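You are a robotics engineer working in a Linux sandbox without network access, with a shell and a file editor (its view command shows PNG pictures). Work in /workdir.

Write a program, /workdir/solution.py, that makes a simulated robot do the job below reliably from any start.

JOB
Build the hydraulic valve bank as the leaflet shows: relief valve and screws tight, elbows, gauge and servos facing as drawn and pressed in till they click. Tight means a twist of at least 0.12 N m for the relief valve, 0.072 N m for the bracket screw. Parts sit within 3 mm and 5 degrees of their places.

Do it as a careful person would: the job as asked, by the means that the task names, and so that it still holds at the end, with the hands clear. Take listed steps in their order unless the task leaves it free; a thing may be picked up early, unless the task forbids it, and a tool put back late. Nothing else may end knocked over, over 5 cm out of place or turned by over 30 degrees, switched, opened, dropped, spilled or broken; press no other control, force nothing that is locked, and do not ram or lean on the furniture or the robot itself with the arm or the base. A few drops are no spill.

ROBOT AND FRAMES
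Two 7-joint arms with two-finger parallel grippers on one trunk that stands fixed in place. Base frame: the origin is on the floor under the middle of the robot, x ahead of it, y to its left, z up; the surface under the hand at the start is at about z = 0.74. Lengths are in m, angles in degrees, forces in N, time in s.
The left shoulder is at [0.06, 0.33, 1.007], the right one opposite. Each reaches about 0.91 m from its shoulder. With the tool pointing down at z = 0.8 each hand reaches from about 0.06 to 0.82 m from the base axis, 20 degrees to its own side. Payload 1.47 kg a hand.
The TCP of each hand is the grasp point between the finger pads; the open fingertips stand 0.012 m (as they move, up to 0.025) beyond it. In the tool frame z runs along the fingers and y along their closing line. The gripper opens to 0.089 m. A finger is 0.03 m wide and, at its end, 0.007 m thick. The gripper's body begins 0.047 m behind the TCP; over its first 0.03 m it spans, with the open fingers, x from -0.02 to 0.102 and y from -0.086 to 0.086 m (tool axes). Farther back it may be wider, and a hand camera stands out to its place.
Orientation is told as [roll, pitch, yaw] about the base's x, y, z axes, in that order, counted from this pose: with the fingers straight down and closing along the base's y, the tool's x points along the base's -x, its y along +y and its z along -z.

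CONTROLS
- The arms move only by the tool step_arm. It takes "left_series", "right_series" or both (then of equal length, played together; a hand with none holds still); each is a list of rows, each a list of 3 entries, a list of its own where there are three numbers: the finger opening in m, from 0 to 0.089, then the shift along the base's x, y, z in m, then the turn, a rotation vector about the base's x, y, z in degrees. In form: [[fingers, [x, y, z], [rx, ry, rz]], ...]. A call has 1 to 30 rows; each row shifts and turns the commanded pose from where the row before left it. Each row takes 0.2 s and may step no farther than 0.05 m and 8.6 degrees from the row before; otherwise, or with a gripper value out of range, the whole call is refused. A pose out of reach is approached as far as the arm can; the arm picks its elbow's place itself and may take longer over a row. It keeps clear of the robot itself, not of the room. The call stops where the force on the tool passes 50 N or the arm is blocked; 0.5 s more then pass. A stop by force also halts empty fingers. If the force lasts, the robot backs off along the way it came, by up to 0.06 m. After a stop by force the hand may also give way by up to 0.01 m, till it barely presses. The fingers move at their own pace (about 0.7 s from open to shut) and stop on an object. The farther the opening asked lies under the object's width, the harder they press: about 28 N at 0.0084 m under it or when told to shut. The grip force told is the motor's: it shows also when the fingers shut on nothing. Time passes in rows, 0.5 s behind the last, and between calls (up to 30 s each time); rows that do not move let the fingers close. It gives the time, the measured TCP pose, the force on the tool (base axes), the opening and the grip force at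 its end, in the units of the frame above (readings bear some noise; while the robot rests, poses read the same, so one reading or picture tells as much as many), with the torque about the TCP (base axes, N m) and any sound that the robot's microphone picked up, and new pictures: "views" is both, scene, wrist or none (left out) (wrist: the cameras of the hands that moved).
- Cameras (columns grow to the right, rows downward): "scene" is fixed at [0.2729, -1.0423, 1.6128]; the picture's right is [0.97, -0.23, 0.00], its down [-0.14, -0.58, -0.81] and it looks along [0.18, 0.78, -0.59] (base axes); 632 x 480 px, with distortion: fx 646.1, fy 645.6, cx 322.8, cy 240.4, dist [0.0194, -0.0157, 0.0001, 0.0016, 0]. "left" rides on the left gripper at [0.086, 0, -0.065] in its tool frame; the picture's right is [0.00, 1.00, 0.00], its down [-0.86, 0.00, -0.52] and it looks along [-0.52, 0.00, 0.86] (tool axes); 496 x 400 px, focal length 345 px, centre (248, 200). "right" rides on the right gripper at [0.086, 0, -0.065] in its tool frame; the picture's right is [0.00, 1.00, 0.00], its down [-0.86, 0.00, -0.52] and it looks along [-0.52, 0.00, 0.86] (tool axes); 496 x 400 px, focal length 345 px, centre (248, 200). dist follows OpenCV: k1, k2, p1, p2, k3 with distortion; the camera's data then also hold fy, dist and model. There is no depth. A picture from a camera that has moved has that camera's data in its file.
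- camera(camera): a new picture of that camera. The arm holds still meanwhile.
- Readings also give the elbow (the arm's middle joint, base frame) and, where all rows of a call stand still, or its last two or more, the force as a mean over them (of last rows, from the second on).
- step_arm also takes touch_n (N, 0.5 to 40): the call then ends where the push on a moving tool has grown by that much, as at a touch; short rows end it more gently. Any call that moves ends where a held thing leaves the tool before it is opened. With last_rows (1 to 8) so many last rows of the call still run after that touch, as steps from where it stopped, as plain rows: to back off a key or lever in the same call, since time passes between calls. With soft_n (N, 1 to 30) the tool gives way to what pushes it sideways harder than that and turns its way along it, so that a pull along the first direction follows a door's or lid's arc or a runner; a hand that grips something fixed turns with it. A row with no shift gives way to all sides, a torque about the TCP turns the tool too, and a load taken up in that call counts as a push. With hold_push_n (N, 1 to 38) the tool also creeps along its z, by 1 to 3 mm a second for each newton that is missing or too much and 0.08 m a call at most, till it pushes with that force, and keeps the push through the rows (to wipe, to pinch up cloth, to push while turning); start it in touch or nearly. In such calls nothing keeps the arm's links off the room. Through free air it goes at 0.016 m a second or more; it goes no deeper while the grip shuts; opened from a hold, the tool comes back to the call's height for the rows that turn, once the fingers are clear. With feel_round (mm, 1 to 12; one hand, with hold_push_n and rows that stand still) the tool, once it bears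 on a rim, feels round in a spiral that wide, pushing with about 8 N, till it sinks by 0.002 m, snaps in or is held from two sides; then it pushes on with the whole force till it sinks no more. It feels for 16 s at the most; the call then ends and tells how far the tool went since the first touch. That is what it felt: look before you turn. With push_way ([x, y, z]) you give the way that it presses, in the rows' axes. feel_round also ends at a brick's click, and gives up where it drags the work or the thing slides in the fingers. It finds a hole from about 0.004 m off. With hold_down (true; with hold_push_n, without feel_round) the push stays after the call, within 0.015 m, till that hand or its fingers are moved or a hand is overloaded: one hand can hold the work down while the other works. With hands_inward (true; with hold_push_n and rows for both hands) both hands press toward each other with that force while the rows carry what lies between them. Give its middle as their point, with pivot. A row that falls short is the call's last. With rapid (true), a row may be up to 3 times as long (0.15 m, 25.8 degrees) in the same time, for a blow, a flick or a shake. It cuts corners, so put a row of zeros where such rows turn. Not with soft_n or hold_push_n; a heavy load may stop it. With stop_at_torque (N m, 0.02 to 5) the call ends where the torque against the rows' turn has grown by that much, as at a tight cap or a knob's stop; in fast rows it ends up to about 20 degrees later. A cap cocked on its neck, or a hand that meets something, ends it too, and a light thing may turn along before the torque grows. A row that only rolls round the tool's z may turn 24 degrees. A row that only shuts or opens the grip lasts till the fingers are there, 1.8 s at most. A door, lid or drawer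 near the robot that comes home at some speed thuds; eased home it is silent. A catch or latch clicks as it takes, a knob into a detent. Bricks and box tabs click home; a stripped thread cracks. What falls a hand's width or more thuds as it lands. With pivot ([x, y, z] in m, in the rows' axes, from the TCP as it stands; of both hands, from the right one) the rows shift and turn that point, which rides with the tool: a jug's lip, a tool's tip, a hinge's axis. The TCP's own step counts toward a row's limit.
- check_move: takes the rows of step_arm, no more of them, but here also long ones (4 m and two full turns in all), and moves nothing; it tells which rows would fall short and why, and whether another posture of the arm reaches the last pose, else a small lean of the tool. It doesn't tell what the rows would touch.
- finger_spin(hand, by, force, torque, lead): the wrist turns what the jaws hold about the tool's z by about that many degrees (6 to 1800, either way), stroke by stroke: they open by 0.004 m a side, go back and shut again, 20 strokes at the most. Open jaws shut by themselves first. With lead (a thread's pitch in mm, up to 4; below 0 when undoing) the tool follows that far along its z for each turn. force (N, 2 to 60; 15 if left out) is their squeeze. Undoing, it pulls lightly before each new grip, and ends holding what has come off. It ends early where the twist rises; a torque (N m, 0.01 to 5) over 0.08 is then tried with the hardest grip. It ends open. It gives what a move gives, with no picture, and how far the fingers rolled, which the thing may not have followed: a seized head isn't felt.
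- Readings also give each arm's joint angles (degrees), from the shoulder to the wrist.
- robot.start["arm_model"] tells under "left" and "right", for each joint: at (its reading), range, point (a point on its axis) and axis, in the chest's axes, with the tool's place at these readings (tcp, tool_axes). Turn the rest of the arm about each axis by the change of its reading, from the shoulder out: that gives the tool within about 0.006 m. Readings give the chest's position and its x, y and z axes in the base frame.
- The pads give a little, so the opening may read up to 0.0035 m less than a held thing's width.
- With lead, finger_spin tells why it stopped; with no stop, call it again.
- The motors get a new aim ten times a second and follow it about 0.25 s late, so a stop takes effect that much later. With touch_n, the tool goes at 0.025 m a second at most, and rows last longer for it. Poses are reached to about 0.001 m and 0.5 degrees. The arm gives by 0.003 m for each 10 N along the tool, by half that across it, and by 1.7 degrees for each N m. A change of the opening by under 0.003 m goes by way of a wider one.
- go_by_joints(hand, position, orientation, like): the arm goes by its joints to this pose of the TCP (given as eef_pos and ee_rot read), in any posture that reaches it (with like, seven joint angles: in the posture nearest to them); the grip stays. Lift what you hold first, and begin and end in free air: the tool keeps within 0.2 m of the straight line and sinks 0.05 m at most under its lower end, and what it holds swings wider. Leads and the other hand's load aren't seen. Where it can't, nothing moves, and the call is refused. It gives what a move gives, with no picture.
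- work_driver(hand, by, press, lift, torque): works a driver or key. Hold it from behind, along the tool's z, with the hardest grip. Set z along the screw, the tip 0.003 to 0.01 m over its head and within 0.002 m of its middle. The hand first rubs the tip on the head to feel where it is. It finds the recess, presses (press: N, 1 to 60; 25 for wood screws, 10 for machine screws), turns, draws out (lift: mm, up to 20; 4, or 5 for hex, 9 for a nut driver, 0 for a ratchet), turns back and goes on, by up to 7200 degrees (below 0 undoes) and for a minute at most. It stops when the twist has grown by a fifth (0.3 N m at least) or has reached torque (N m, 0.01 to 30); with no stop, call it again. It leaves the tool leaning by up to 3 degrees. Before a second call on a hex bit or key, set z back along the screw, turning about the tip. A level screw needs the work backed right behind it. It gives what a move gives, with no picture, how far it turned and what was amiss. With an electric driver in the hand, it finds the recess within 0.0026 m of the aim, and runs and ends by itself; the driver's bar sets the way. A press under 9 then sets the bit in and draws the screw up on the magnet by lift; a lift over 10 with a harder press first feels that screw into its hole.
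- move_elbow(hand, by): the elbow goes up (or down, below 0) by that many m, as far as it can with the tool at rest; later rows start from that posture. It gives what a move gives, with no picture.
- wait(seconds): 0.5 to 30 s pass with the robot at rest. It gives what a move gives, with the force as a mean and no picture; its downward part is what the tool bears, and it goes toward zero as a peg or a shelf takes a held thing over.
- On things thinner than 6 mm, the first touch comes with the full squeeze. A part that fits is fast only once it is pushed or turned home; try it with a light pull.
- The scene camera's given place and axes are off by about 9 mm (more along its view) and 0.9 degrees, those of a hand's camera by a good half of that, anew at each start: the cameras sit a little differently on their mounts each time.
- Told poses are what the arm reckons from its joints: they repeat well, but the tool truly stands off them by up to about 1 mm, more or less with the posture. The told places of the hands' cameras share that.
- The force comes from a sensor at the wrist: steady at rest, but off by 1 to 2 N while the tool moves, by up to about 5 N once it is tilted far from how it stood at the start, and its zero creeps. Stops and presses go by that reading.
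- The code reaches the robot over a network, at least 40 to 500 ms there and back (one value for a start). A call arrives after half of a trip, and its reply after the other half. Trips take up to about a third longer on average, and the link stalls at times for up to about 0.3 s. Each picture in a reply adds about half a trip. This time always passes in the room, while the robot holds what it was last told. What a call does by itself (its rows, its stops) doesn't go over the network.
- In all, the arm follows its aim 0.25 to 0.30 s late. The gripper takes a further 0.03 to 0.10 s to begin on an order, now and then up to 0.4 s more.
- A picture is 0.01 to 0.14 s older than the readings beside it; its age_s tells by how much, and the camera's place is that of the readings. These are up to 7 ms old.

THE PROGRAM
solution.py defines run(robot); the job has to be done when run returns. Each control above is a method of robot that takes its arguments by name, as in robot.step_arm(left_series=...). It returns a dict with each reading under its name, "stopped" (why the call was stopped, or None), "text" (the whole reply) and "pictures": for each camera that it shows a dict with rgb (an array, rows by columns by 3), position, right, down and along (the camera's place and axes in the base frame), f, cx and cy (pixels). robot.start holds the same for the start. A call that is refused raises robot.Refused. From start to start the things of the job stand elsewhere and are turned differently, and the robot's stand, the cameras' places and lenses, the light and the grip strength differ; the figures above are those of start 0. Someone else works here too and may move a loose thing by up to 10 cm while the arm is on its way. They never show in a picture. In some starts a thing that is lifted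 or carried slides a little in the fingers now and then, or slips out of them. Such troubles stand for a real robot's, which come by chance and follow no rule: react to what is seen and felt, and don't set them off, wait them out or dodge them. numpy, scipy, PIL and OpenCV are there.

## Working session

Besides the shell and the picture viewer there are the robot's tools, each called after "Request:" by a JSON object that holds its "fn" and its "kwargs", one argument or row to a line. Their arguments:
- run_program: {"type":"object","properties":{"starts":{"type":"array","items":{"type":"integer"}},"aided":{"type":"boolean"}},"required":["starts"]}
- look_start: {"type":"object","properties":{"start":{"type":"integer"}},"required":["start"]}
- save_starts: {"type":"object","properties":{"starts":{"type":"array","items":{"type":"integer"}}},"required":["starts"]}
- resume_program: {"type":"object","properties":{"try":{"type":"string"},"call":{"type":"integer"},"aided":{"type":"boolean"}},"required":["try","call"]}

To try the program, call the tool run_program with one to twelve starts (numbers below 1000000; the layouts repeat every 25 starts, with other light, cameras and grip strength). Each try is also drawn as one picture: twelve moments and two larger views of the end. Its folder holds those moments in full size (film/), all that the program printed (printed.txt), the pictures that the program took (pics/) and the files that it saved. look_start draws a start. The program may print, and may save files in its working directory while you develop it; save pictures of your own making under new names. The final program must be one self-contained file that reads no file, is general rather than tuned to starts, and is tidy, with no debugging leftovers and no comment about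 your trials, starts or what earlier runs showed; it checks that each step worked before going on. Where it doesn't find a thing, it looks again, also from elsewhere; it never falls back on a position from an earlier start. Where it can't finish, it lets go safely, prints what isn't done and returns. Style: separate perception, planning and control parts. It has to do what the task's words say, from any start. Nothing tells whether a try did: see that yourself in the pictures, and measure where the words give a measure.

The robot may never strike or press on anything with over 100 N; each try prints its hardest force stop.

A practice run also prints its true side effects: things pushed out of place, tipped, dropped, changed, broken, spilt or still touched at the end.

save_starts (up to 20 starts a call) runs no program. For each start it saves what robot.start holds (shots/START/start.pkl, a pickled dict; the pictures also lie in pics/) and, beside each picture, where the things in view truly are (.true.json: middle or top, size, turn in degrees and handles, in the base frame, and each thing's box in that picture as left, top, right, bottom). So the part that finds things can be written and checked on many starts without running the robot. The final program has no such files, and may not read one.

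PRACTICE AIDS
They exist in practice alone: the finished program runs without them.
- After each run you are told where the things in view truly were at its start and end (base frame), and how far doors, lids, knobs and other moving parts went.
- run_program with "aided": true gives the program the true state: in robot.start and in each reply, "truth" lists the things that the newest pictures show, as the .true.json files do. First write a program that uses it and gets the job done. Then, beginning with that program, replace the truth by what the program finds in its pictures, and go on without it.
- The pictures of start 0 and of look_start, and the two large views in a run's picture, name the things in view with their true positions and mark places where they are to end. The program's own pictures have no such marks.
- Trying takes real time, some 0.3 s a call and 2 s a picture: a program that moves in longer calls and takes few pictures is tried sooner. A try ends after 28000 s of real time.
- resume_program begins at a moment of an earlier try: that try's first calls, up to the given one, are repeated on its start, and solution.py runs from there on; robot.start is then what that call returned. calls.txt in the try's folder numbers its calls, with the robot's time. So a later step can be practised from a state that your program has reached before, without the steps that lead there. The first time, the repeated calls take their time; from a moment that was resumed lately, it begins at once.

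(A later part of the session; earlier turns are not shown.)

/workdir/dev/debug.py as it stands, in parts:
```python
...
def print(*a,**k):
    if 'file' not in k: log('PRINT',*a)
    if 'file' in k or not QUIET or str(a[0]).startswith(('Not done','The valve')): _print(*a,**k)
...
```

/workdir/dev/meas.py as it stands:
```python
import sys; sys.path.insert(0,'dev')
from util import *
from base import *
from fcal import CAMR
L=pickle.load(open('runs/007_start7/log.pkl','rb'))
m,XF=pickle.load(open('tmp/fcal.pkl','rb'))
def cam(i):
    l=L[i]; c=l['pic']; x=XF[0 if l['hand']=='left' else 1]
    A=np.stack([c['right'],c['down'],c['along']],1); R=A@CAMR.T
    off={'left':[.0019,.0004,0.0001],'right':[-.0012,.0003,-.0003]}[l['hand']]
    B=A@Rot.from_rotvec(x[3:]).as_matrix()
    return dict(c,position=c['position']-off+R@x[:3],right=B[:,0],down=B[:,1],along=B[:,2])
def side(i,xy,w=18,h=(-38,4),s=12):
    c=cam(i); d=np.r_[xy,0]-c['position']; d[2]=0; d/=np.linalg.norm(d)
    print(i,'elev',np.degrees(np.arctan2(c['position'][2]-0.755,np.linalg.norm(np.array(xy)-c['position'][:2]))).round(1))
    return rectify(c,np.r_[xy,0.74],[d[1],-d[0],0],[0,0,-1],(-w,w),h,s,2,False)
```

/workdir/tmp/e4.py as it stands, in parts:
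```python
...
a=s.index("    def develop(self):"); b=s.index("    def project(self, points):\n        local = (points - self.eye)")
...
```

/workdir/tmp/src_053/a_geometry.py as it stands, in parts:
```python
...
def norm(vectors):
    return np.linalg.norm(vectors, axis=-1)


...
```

View /workdir/runs/054_start168/film.png

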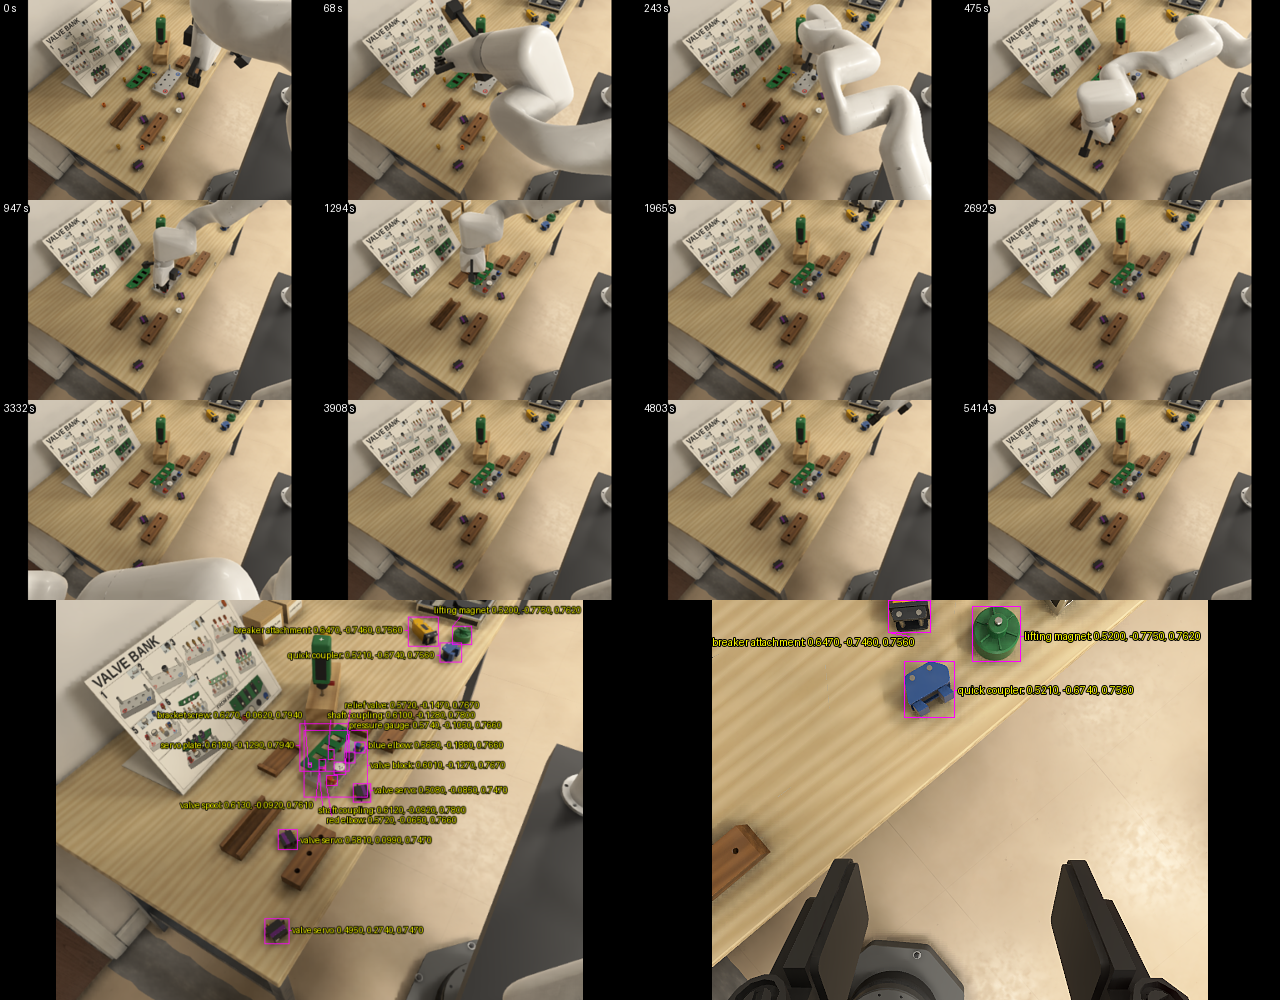

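```bash
cd /workdir && python - <<'EOF'
import glob,cv2,numpy as np,re
d='runs/054_start168'
calls=open(d+'/calls.txt').read().splitlines()
print(calls[0][:200]); print(calls[500][:200])
fs=sorted(glob.glob(d+'/pics/*_left.png')+glob.glob(d+'/pics/*_right.png'),key=lambda f:int(f.split('/')[-1].split('_')[0]))
ns=[int(f.split('/')[-1].split('_')[0]) for f in fs]
print([n for n in ns if 480<n<1100])
EOF
```

```text
1 1.2 s step_arm
501 1020.2 s step_arm
[482, 487, 489, 491, 498, 501, 503, 506, 515, 518, 523, 529, 535, 537, 539, 542, 548, 550, 558, 561, 563, 566, 573, 575, 577, 579, 585, 590, 592, 595, 601, 606, 608, 610, 623, 625, 629, 632, 635, 650, 652, 655, 660, 663, 665, 668, 674, 676, 720, 723, 727, 734, 736, 738, 740, 742, 746, 752, 756, 758, 760, 766, 768, 769, 772, 774, 776, 778, 783, 788, 790, 795, 797, 799, 801, 803, 806, 812, 817, 819, 821, 823, 842, 844, 1021, 1024, 1027, 1029, 1031, 1035, 1037, 1039, 1041, 1043, 1045, 1047, 1049, 1052, 1057, 1059, 1061, 1063, 1065, 1067, 1069, 1072, 1075, 1078, 1081, 1083, 1085, 1088, 1090, 1092, 1094, 1096, 1098]
```

View /workdir/tmp/end0.png

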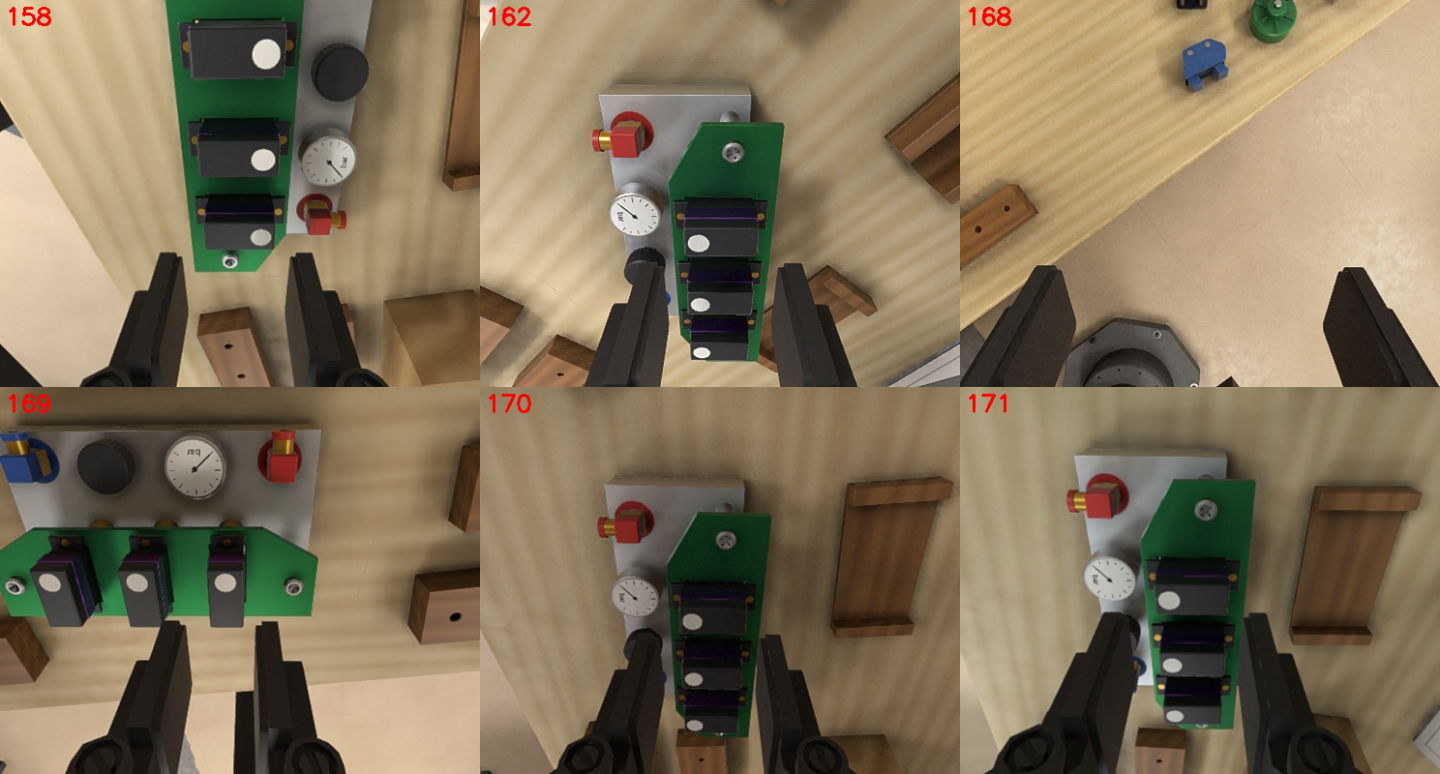

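View /workdir/tmp/end1.png

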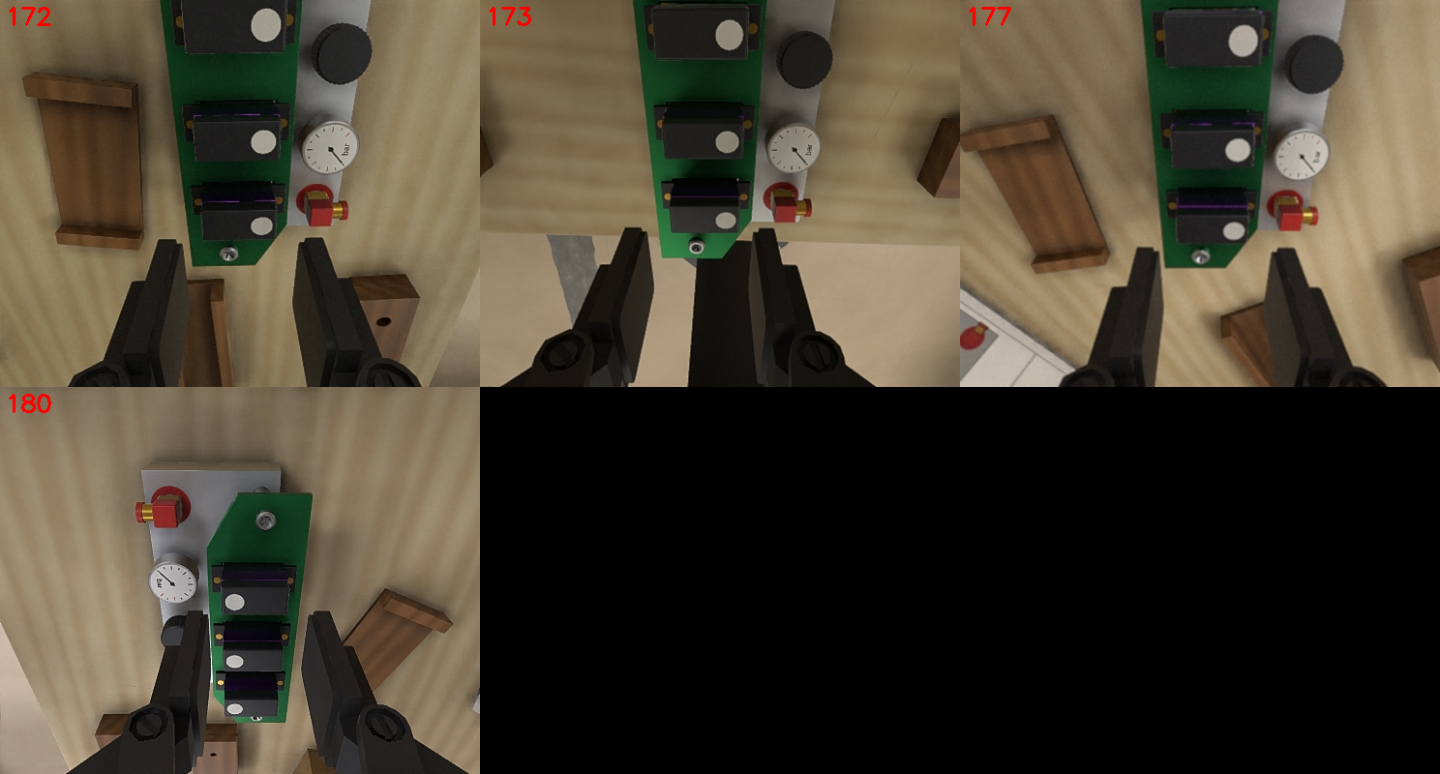

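View /workdir/tmp/a.png

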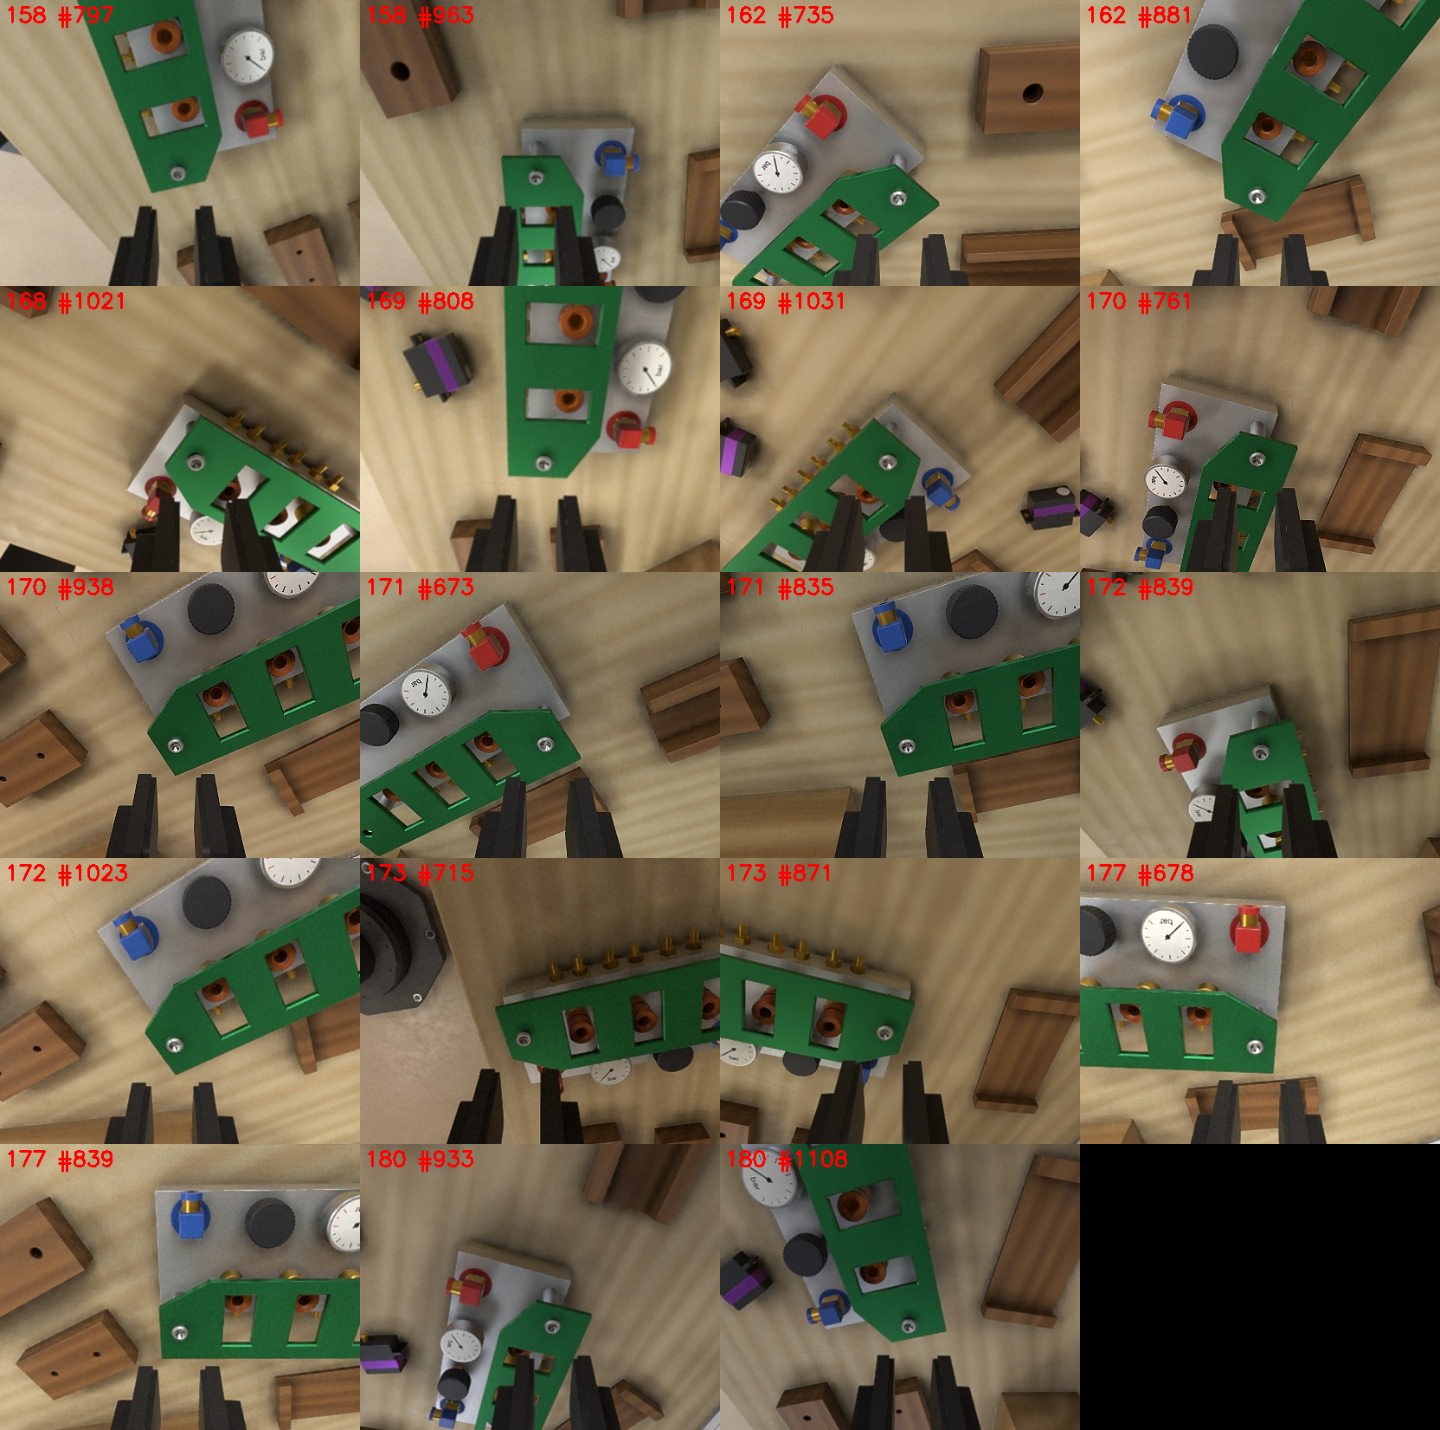

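```bash
cd /workdir && tail -n 22 tmp/meas.py | cut -c1-220 && python - <<'EOF'
import glob,cv2,numpy as np
d='runs/054_start168'
ims=[]
for n in [674,676,720,723,727,734,736,738,740,742,746,752,756,758,760,766,768,769,772,774]:
    f=(glob.glob(f'{d}/pics/{n}_left.png')+glob.glob(f'{d}/pics/{n}_right.png')+glob.glob(f'{d}/pics/{n:04d}_*.png'))[0]
    im=cv2.imread(f); cv2.putText(im,f'#{n}',(5,25),0,0.8,(0,0,255),2); ims.append(cv2.resize(im,(372,300)))
cv2.imwrite('tmp/b.png',np.vstack([np.hstack(ims[i:i+4]) for i in range(0,len(ims),4)]))
EOF
```

```text
import numpy as np
# block x,y,yaw ; parts (name,x,y,z,yaw) as reported at the end of each try
D={
150:((565,-5,-101),"sp 568 -42 761 0;sp 581 29 761 0;sp 575 -7 761 0;pl 583 -8 794 -101;sv 588 27 802 -100;sv 582 -8 802 -100;sv 575 -43 802 -100;re 544 61 766 -101;bl 522 -59 766 -101;ga 541 21 766 -101;rv 534 -20 767 0
151:((600,-66,-91),"sp 610 -30 761 0;pl 617 -66 794 -91;sv 616 -66 802 -91;sv 616 -102 802 -90;sv 617 -30 802 -91;re 568 -4 766 -90;bl 566 -126 766 -91;ga 572 -44 766 -91;rv 571 -86 767 0;sc 623 1 794 0"),
153:((546,-23,-92),"sp 554 -60 761 0;co 555 -24 780 0;sp 555 -24 761 0;co 555 -60 780 0;sp 556 12 761 0;co 556 12 780 0;pl 563 -24 794 -92;sv 562 -24 802 -92;sv 561 -60 802 -92;sv 563 12 802 -92;re 514 38 766 -92;bl 511 
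154:((658,-38,-96),"sp 667 -38 761 0;co 664 -74 780 0;sp 671 -3 761 0;co 667 -38 780 0;sp 664 -74 761 0;co 671 -3 780 0;pl 675 -39 794 -96;sv 678 -3 802 -96;sv 674 -39 802 -96;sv 670 -75 802 -96;re 631 26 766 -95;bl 619 
156:((650,-6,-80),"sp 652 31 761 0;pl 667 -3 794 -80;sv 672 -39 802 -80;sv 666 -3 802 -80;sv 660 32 802 -80;re 606 49 766 -80;bl 628 -72 766 -79;ga 618 10 766 -80;rv 625 -31 767 0;sc 659 64 794 0"),
159:((605,-82,-89),"sp 614 -46 761 0;pl 622 -82 794 -89;sv 622 -118 802 -89;sv 621 -82 802 -89;sv 621 -46 802 -89;re 571 -22 766 -89;bl 573 -144 766 -89;ga 576 -61 766 -88;rv 577 -103 767 0;sc 626 -15 794 0"),
163:((603,7,-90),"sp 612 7 761 0;sp 612 43 761 0;co 612 43 780 0;pl 620 7 794 -90;sv 619 7 802 -90;sv 619 43 802 -90;sv 619 -29 802 -90;re 570 68 766 -90;ga 574 28 766 -90;rv 574 -14 767 0;sc 624 74 794 0"),
165:((554,-1,-91),"pl 571 -1 794 -91;sv 569 -37 802 -91;sv 570 35 802 -91;sv 570 -1 802 -91;re 522 61 766 -90;bl 520 -61 766 -91;ga 526 21 766 -91;rv 525 -21 767 0;sc 576 66 794 0"),
166:((541,-72,-95),"sp 553 -37 761 0;co 547 -108 780 0;sp 550 -73 761 0;co 550 -73 780 0;sp 547 -109 761 0;co 553 -37 780 0;pl 558 -73 794 -95;sv 560 -37 802 -95;sv 557 -73 802 -95;sv 554 -109 802 -95;re 513 -8 766 -95;b
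167:((558,61,-105),"pl 575 57 794 -105;sv 565 22 802 -105;sv 584 92 802 -105;sv 574 57 802 -105;re 542 129 766 -104;bl 510 11 766 -106;ga 536 89 766 -105;rv 525 48 767 0;sc 596 120 794 0")}
N={'sp':([-36,0,36],38,761),'co':([-36,0,36],38,780),'pl':([0],45.8,794),'sv':([-36,0,36],45.2,802),'re':([-61],-4.55,766),'bl':([61],-4.55,766),'ga':([-21],0,766),'rv':([21],0,767),'sc':([-67,67],50,794)}
for s,((bx,by,ya),t) in D.items():
    c,n=np.cos(np.radians(ya)),np.sin(np.radians(ya)); e=[];a=[]
    for p in t.split(';'):
        k,x,y,z,w=p.split(); x,y=float(x)-bx,float(y)-by; u,v=c*x+n*y,-n*x+c*y+28.5
        e.append(min(np.linalg.norm([u-q,v-N[k][1],float(z)-N[k][2]]) for q in N[k][0]))
        if k in('pl','sv','re','bl','ga'): a.append(abs(float(w)-ya))
    print(s,len(e),'worst mm %.1f'%max(e),'worst deg',max(a))
```

View /workdir/tmp/b.png

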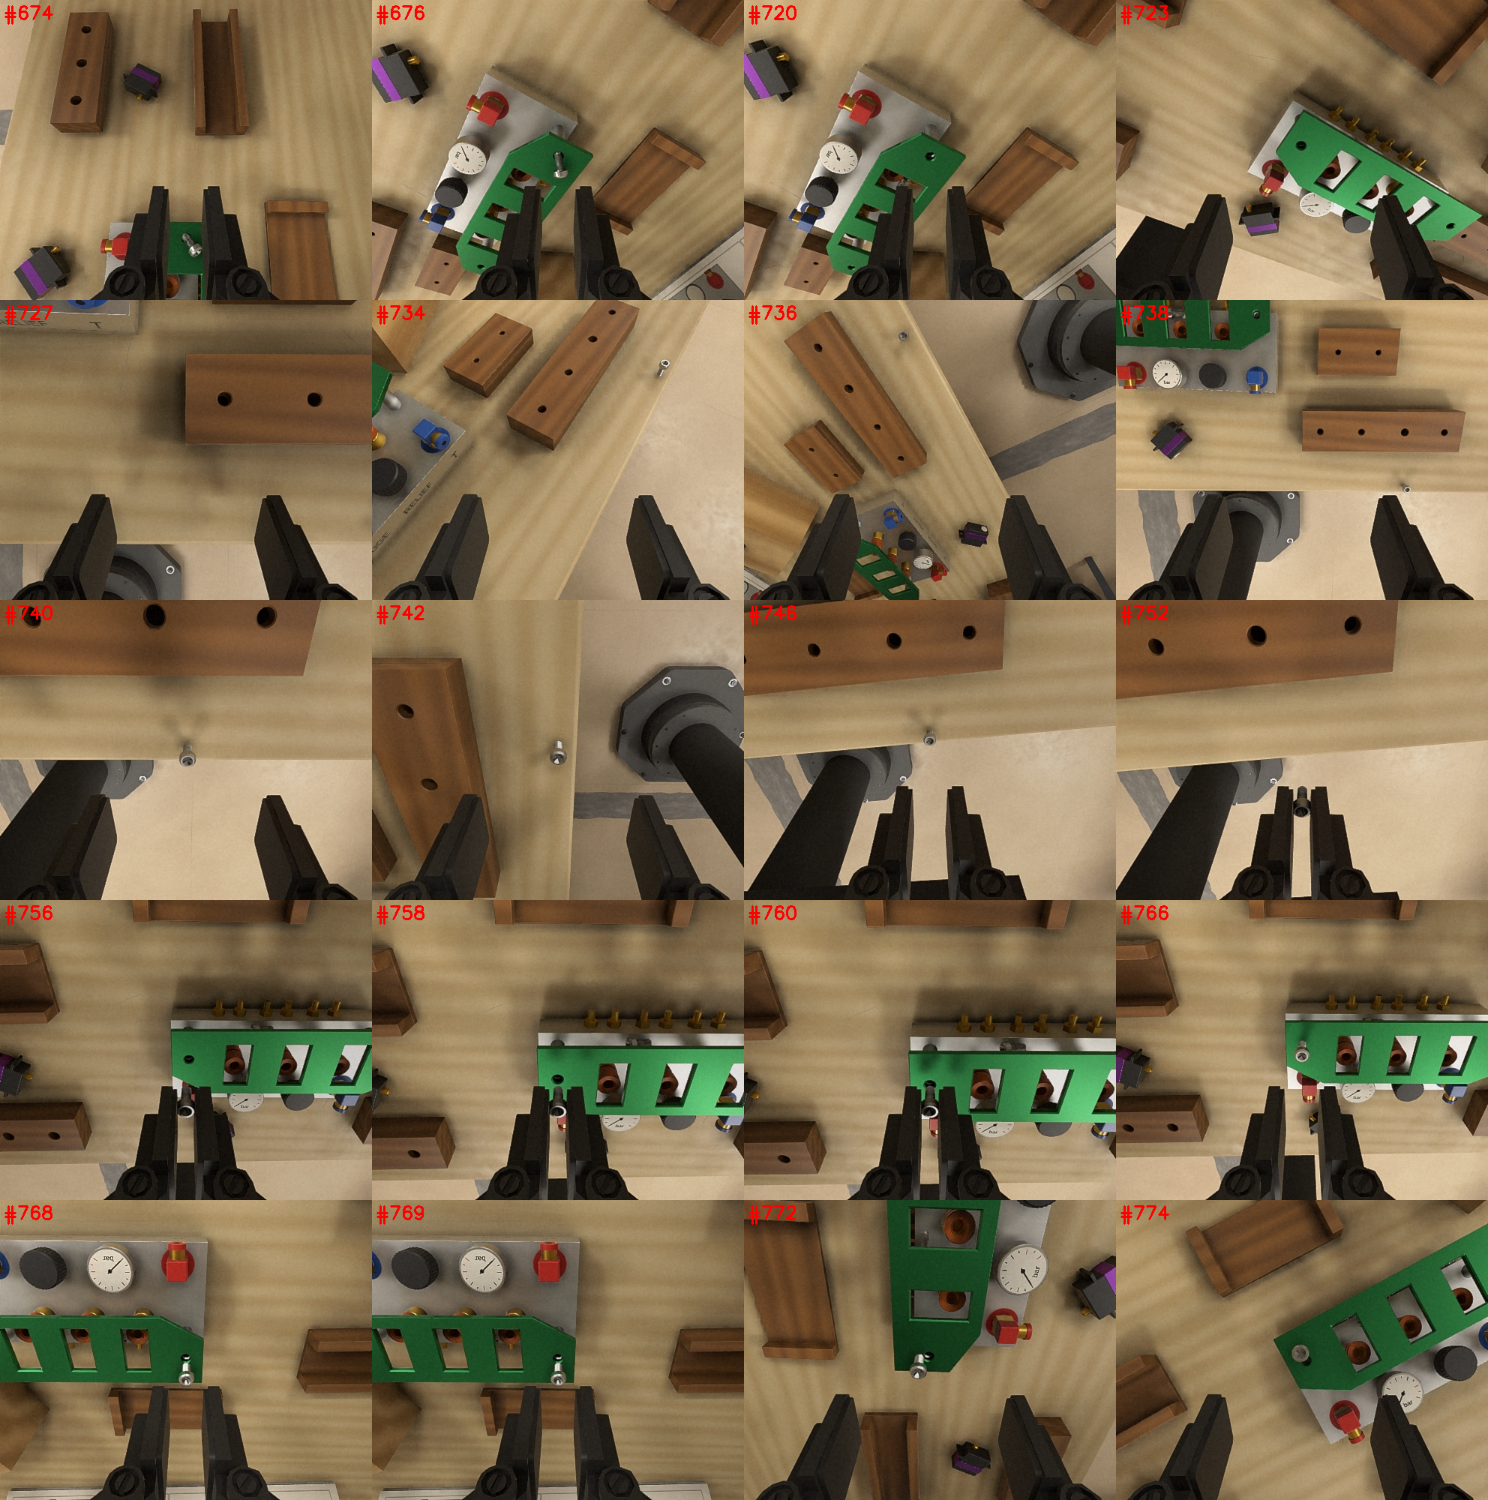

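```bash
cd /workdir && python - <<'EOF'
import glob,cv2,numpy as np
d='runs/054_start168'
def get(n):
    return cv2.imread((glob.glob(f'{d}/pics/{n}_left.png')+glob.glob(f'{d}/pics/{n}_right.png'))[0])
ims=[]
for n,(x,y) in [(608,(248,250)),(610,(248,250)),(623,(248,220)),(625,(248,220)),(650,(248,220)),(652,(248,220)),(665,(248,250)),(668,(248,250)),(676,(248,220)),(720,(248,220)),(758,(320,220)),(772,(250,100))]:
    im=get(n)[max(0,y-100):max(0,y-100)+200,x-100:x+100]
    im=cv2.resize(im,(380,380),interpolation=cv2.INTER_CUBIC); cv2.putText(im,f'#{n}',(5,25),0,0.8,(0,0,255),2); ims.append(im)
cv2.imwrite('tmp/b.png',np.vstack([np.hstack(ims[i:i+4]) for i in range(0,len(ims),4)]))
EOF
python - <<'EOF'
import numpy as np
D={
170:((605,-50,-94),"sp 617 -15 761 0;pl 623 -51 794 -94;sv 625 -15 802 -94;sv 619 -87 802 -94;sv 622 -51 802 -94;re 577 13 766 -94;bl 568 -108 766 -94;ga 579 -27 766 -95;rv 575 -69 767 0;sc 632 15 794 0"),
171:((552,-38,-86),"sp 559 -1 761 0;pl 569 -36 794 -86;sv 571 -72 802 -86;sv 568 -36 802 -86;sv 565 0 802 -86;re 515 21 766 -87;bl 524 -101 766 -85;ga 522 -19 766 -86;rv 525 -61 767 0;sc 569 31 794 0"),
172:((555,-54,-92),"sp 564 -54 761 0;co 564 -54 780 0;sp 563 -90 761 0;co 563 -89 780 0;sp 566 -18 761 0;co 566 -18 780 0;pl 572 -54 794 -92;sv 570 -90 802 -92;sv 571 -54 802 -92;sv 573 -18 802 -92;re 524 9 766 -92;bl 520 -113 766 -93;ga 527 -32 766 -93;rv 526 -74 767 0;sc 579 12 794 0"),
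173:((605,41,2),"sp 568 49 761 0;sp 640 52 761 0;sp 604 51 761 0;pl 604 58 794 2;sv 568 56 802 2;sv 604 57 802 2;sv 640 59 802 3;re 545 6 766 3;bl 667 11 766 2;ga 585 12 766 3;rv 627 14 767 0;sc 671 65 794 0;sc 537 60 794 0"),
158:((541,-17,77),"pl 525 -13 794 77;sv 518 -49 802 77;sv 534 21 802 77;sv 526 -14 802 77;re 560 -84 766 76;bl 587 35 766 77;ga 564 -44 766 78;rv 574 -3 767 0;sc 536 53 794 0;sc 505 -78 794 0"),
169:((662,15,82),"sp 653 16 761 0;sp 648 -19 761 0;sp 658 52 761 0;pl 645 17 794 83;sv 641 -18 802 82;sv 651 53 802 82;sv 646 17 802 82;re 687 -50 766 82;bl 703 71 766 82;ga 688 -10 766 83;rv 693 32 767 0;sc 650 84 794 0;sc 632 -49 794 0"),
177:((548,-73,-117),"sp 540 -109 761 0;co 557 -77 780 0;sp 573 -45 761 0;co 540 -109 780 0;sp 557 -77 761 0;co 573 -45 780 0;pl 564 -81 794 -117;sv 579 -48 802 -118;sv 563 -80 802 -117;sv 546 -112 802 -118;re 547 -3 766 -118;bl 491 -112 766 -118;ga 533 -41 766 -118;rv 513 -78 767 0;sc 598 -23 794 0"),
180:((566,60,-91),"pl 584 60 794 -91;sv 583 60 802 -90;sv 582 24 802 -90;sv 583 96 802 -91;re 534 122 766 -90;ga 538 82 766 -91;rv 537 40 767 0;sc 588 127 794 0;sc 587 -7 794 0"),
162:((505,-395,-94),"sp 515 -395 761 0;co 512 -431 780 0;sp 512 -431 761 0;co 518 -360 780 0;sp 517 -359 761 0;co 515 -396 780 0;pl 523 -396 794 -95;sv 522 -396 802 -95;sv 519 -432 802 -95;sv 525 -360 802 -95;re 477 -331 766 -95;bl 468 -453 766 -94;ga 479 -372 766 -93;rv 475 -414 767 0;sc 532 -330 794 0")}
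N={'sp':([-36,0,36],38,761),'co':([-36,0,36],38,780),'pl':([0],45.8,794),'sv':([-36,0,36],45.2,802),'re':([-61],-4.55,766),'bl':([61],-4.55,766),'ga':([-21],0,766),'rv':([21],0,767),'sc':([-67,67],50,794)}
for s,((bx,by,ya),t) in D.items():
    c,n=np.cos(np.radians(ya)),np.sin(np.radians(ya)); e=[];a=[]
    for p in t.split(';'):
        k,x,y,z,w=p.split(); x,y=float(x)-bx,float(y)-by; u,v=c*x+n*y,-n*x+c*y+28.5
        e.append(min(np.linalg.norm([u-q,v-N[k][1],float(z)-N[k][2]]) for q in N[k][0]))
        if k in('pl','sv','re','bl','ga'): a.append(abs(float(w)-ya))
    print(s,len(e),'worst mm %.1f'%max(e),'worst deg',max(a))
EOF
```

```text
170 10 worst mm 1.0 worst deg 1.0
171 10 worst mm 1.5 worst deg 1.0
172 15 worst mm 1.3 worst deg 1.0
173 13 worst mm 0.9 worst deg 1.0
158 10 worst mm 1.5 worst deg 1.0
169 13 worst mm 0.9 worst deg 1.0
177 15 worst mm 1.0 worst deg 1.0
180 9 worst mm 0.8 worst deg 1.0
162 15 worst mm 1.1 worst deg 1.0
```

View /workdir/tmp/b.png

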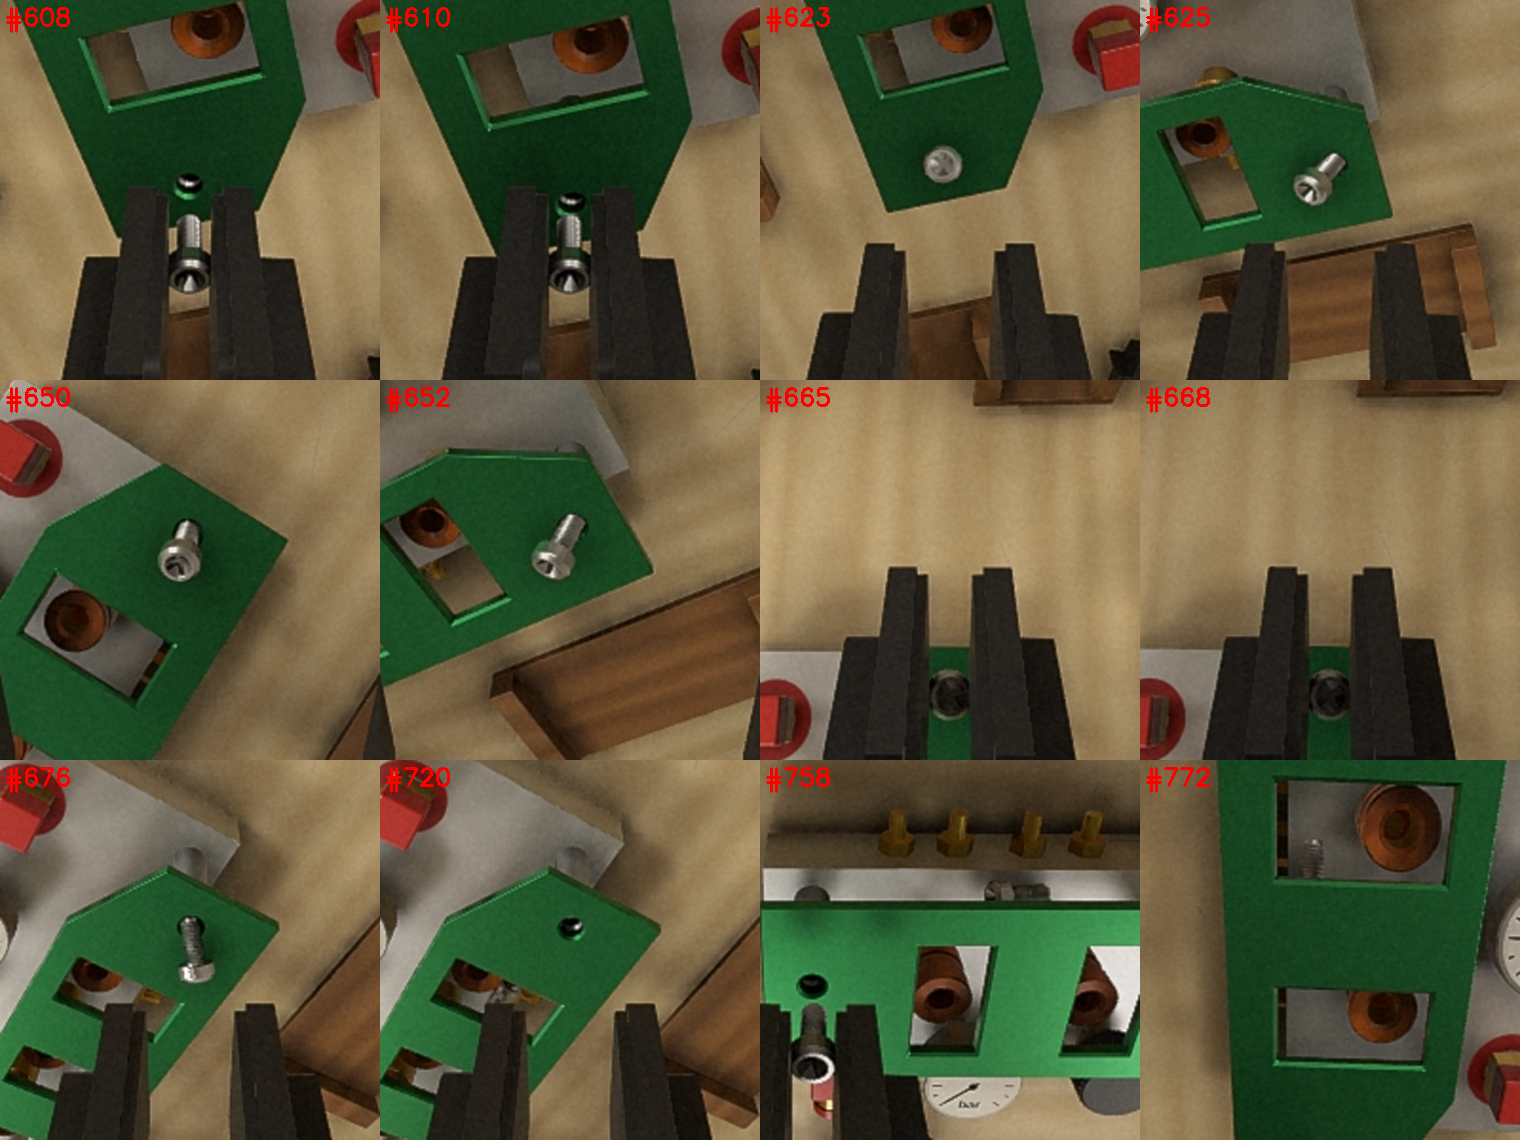

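```bash
cd /workdir && cmp solution.py runs/054_start162/solution.py && echo "solution.py is the tested file"
```

```text
solution.py is the tested file
```

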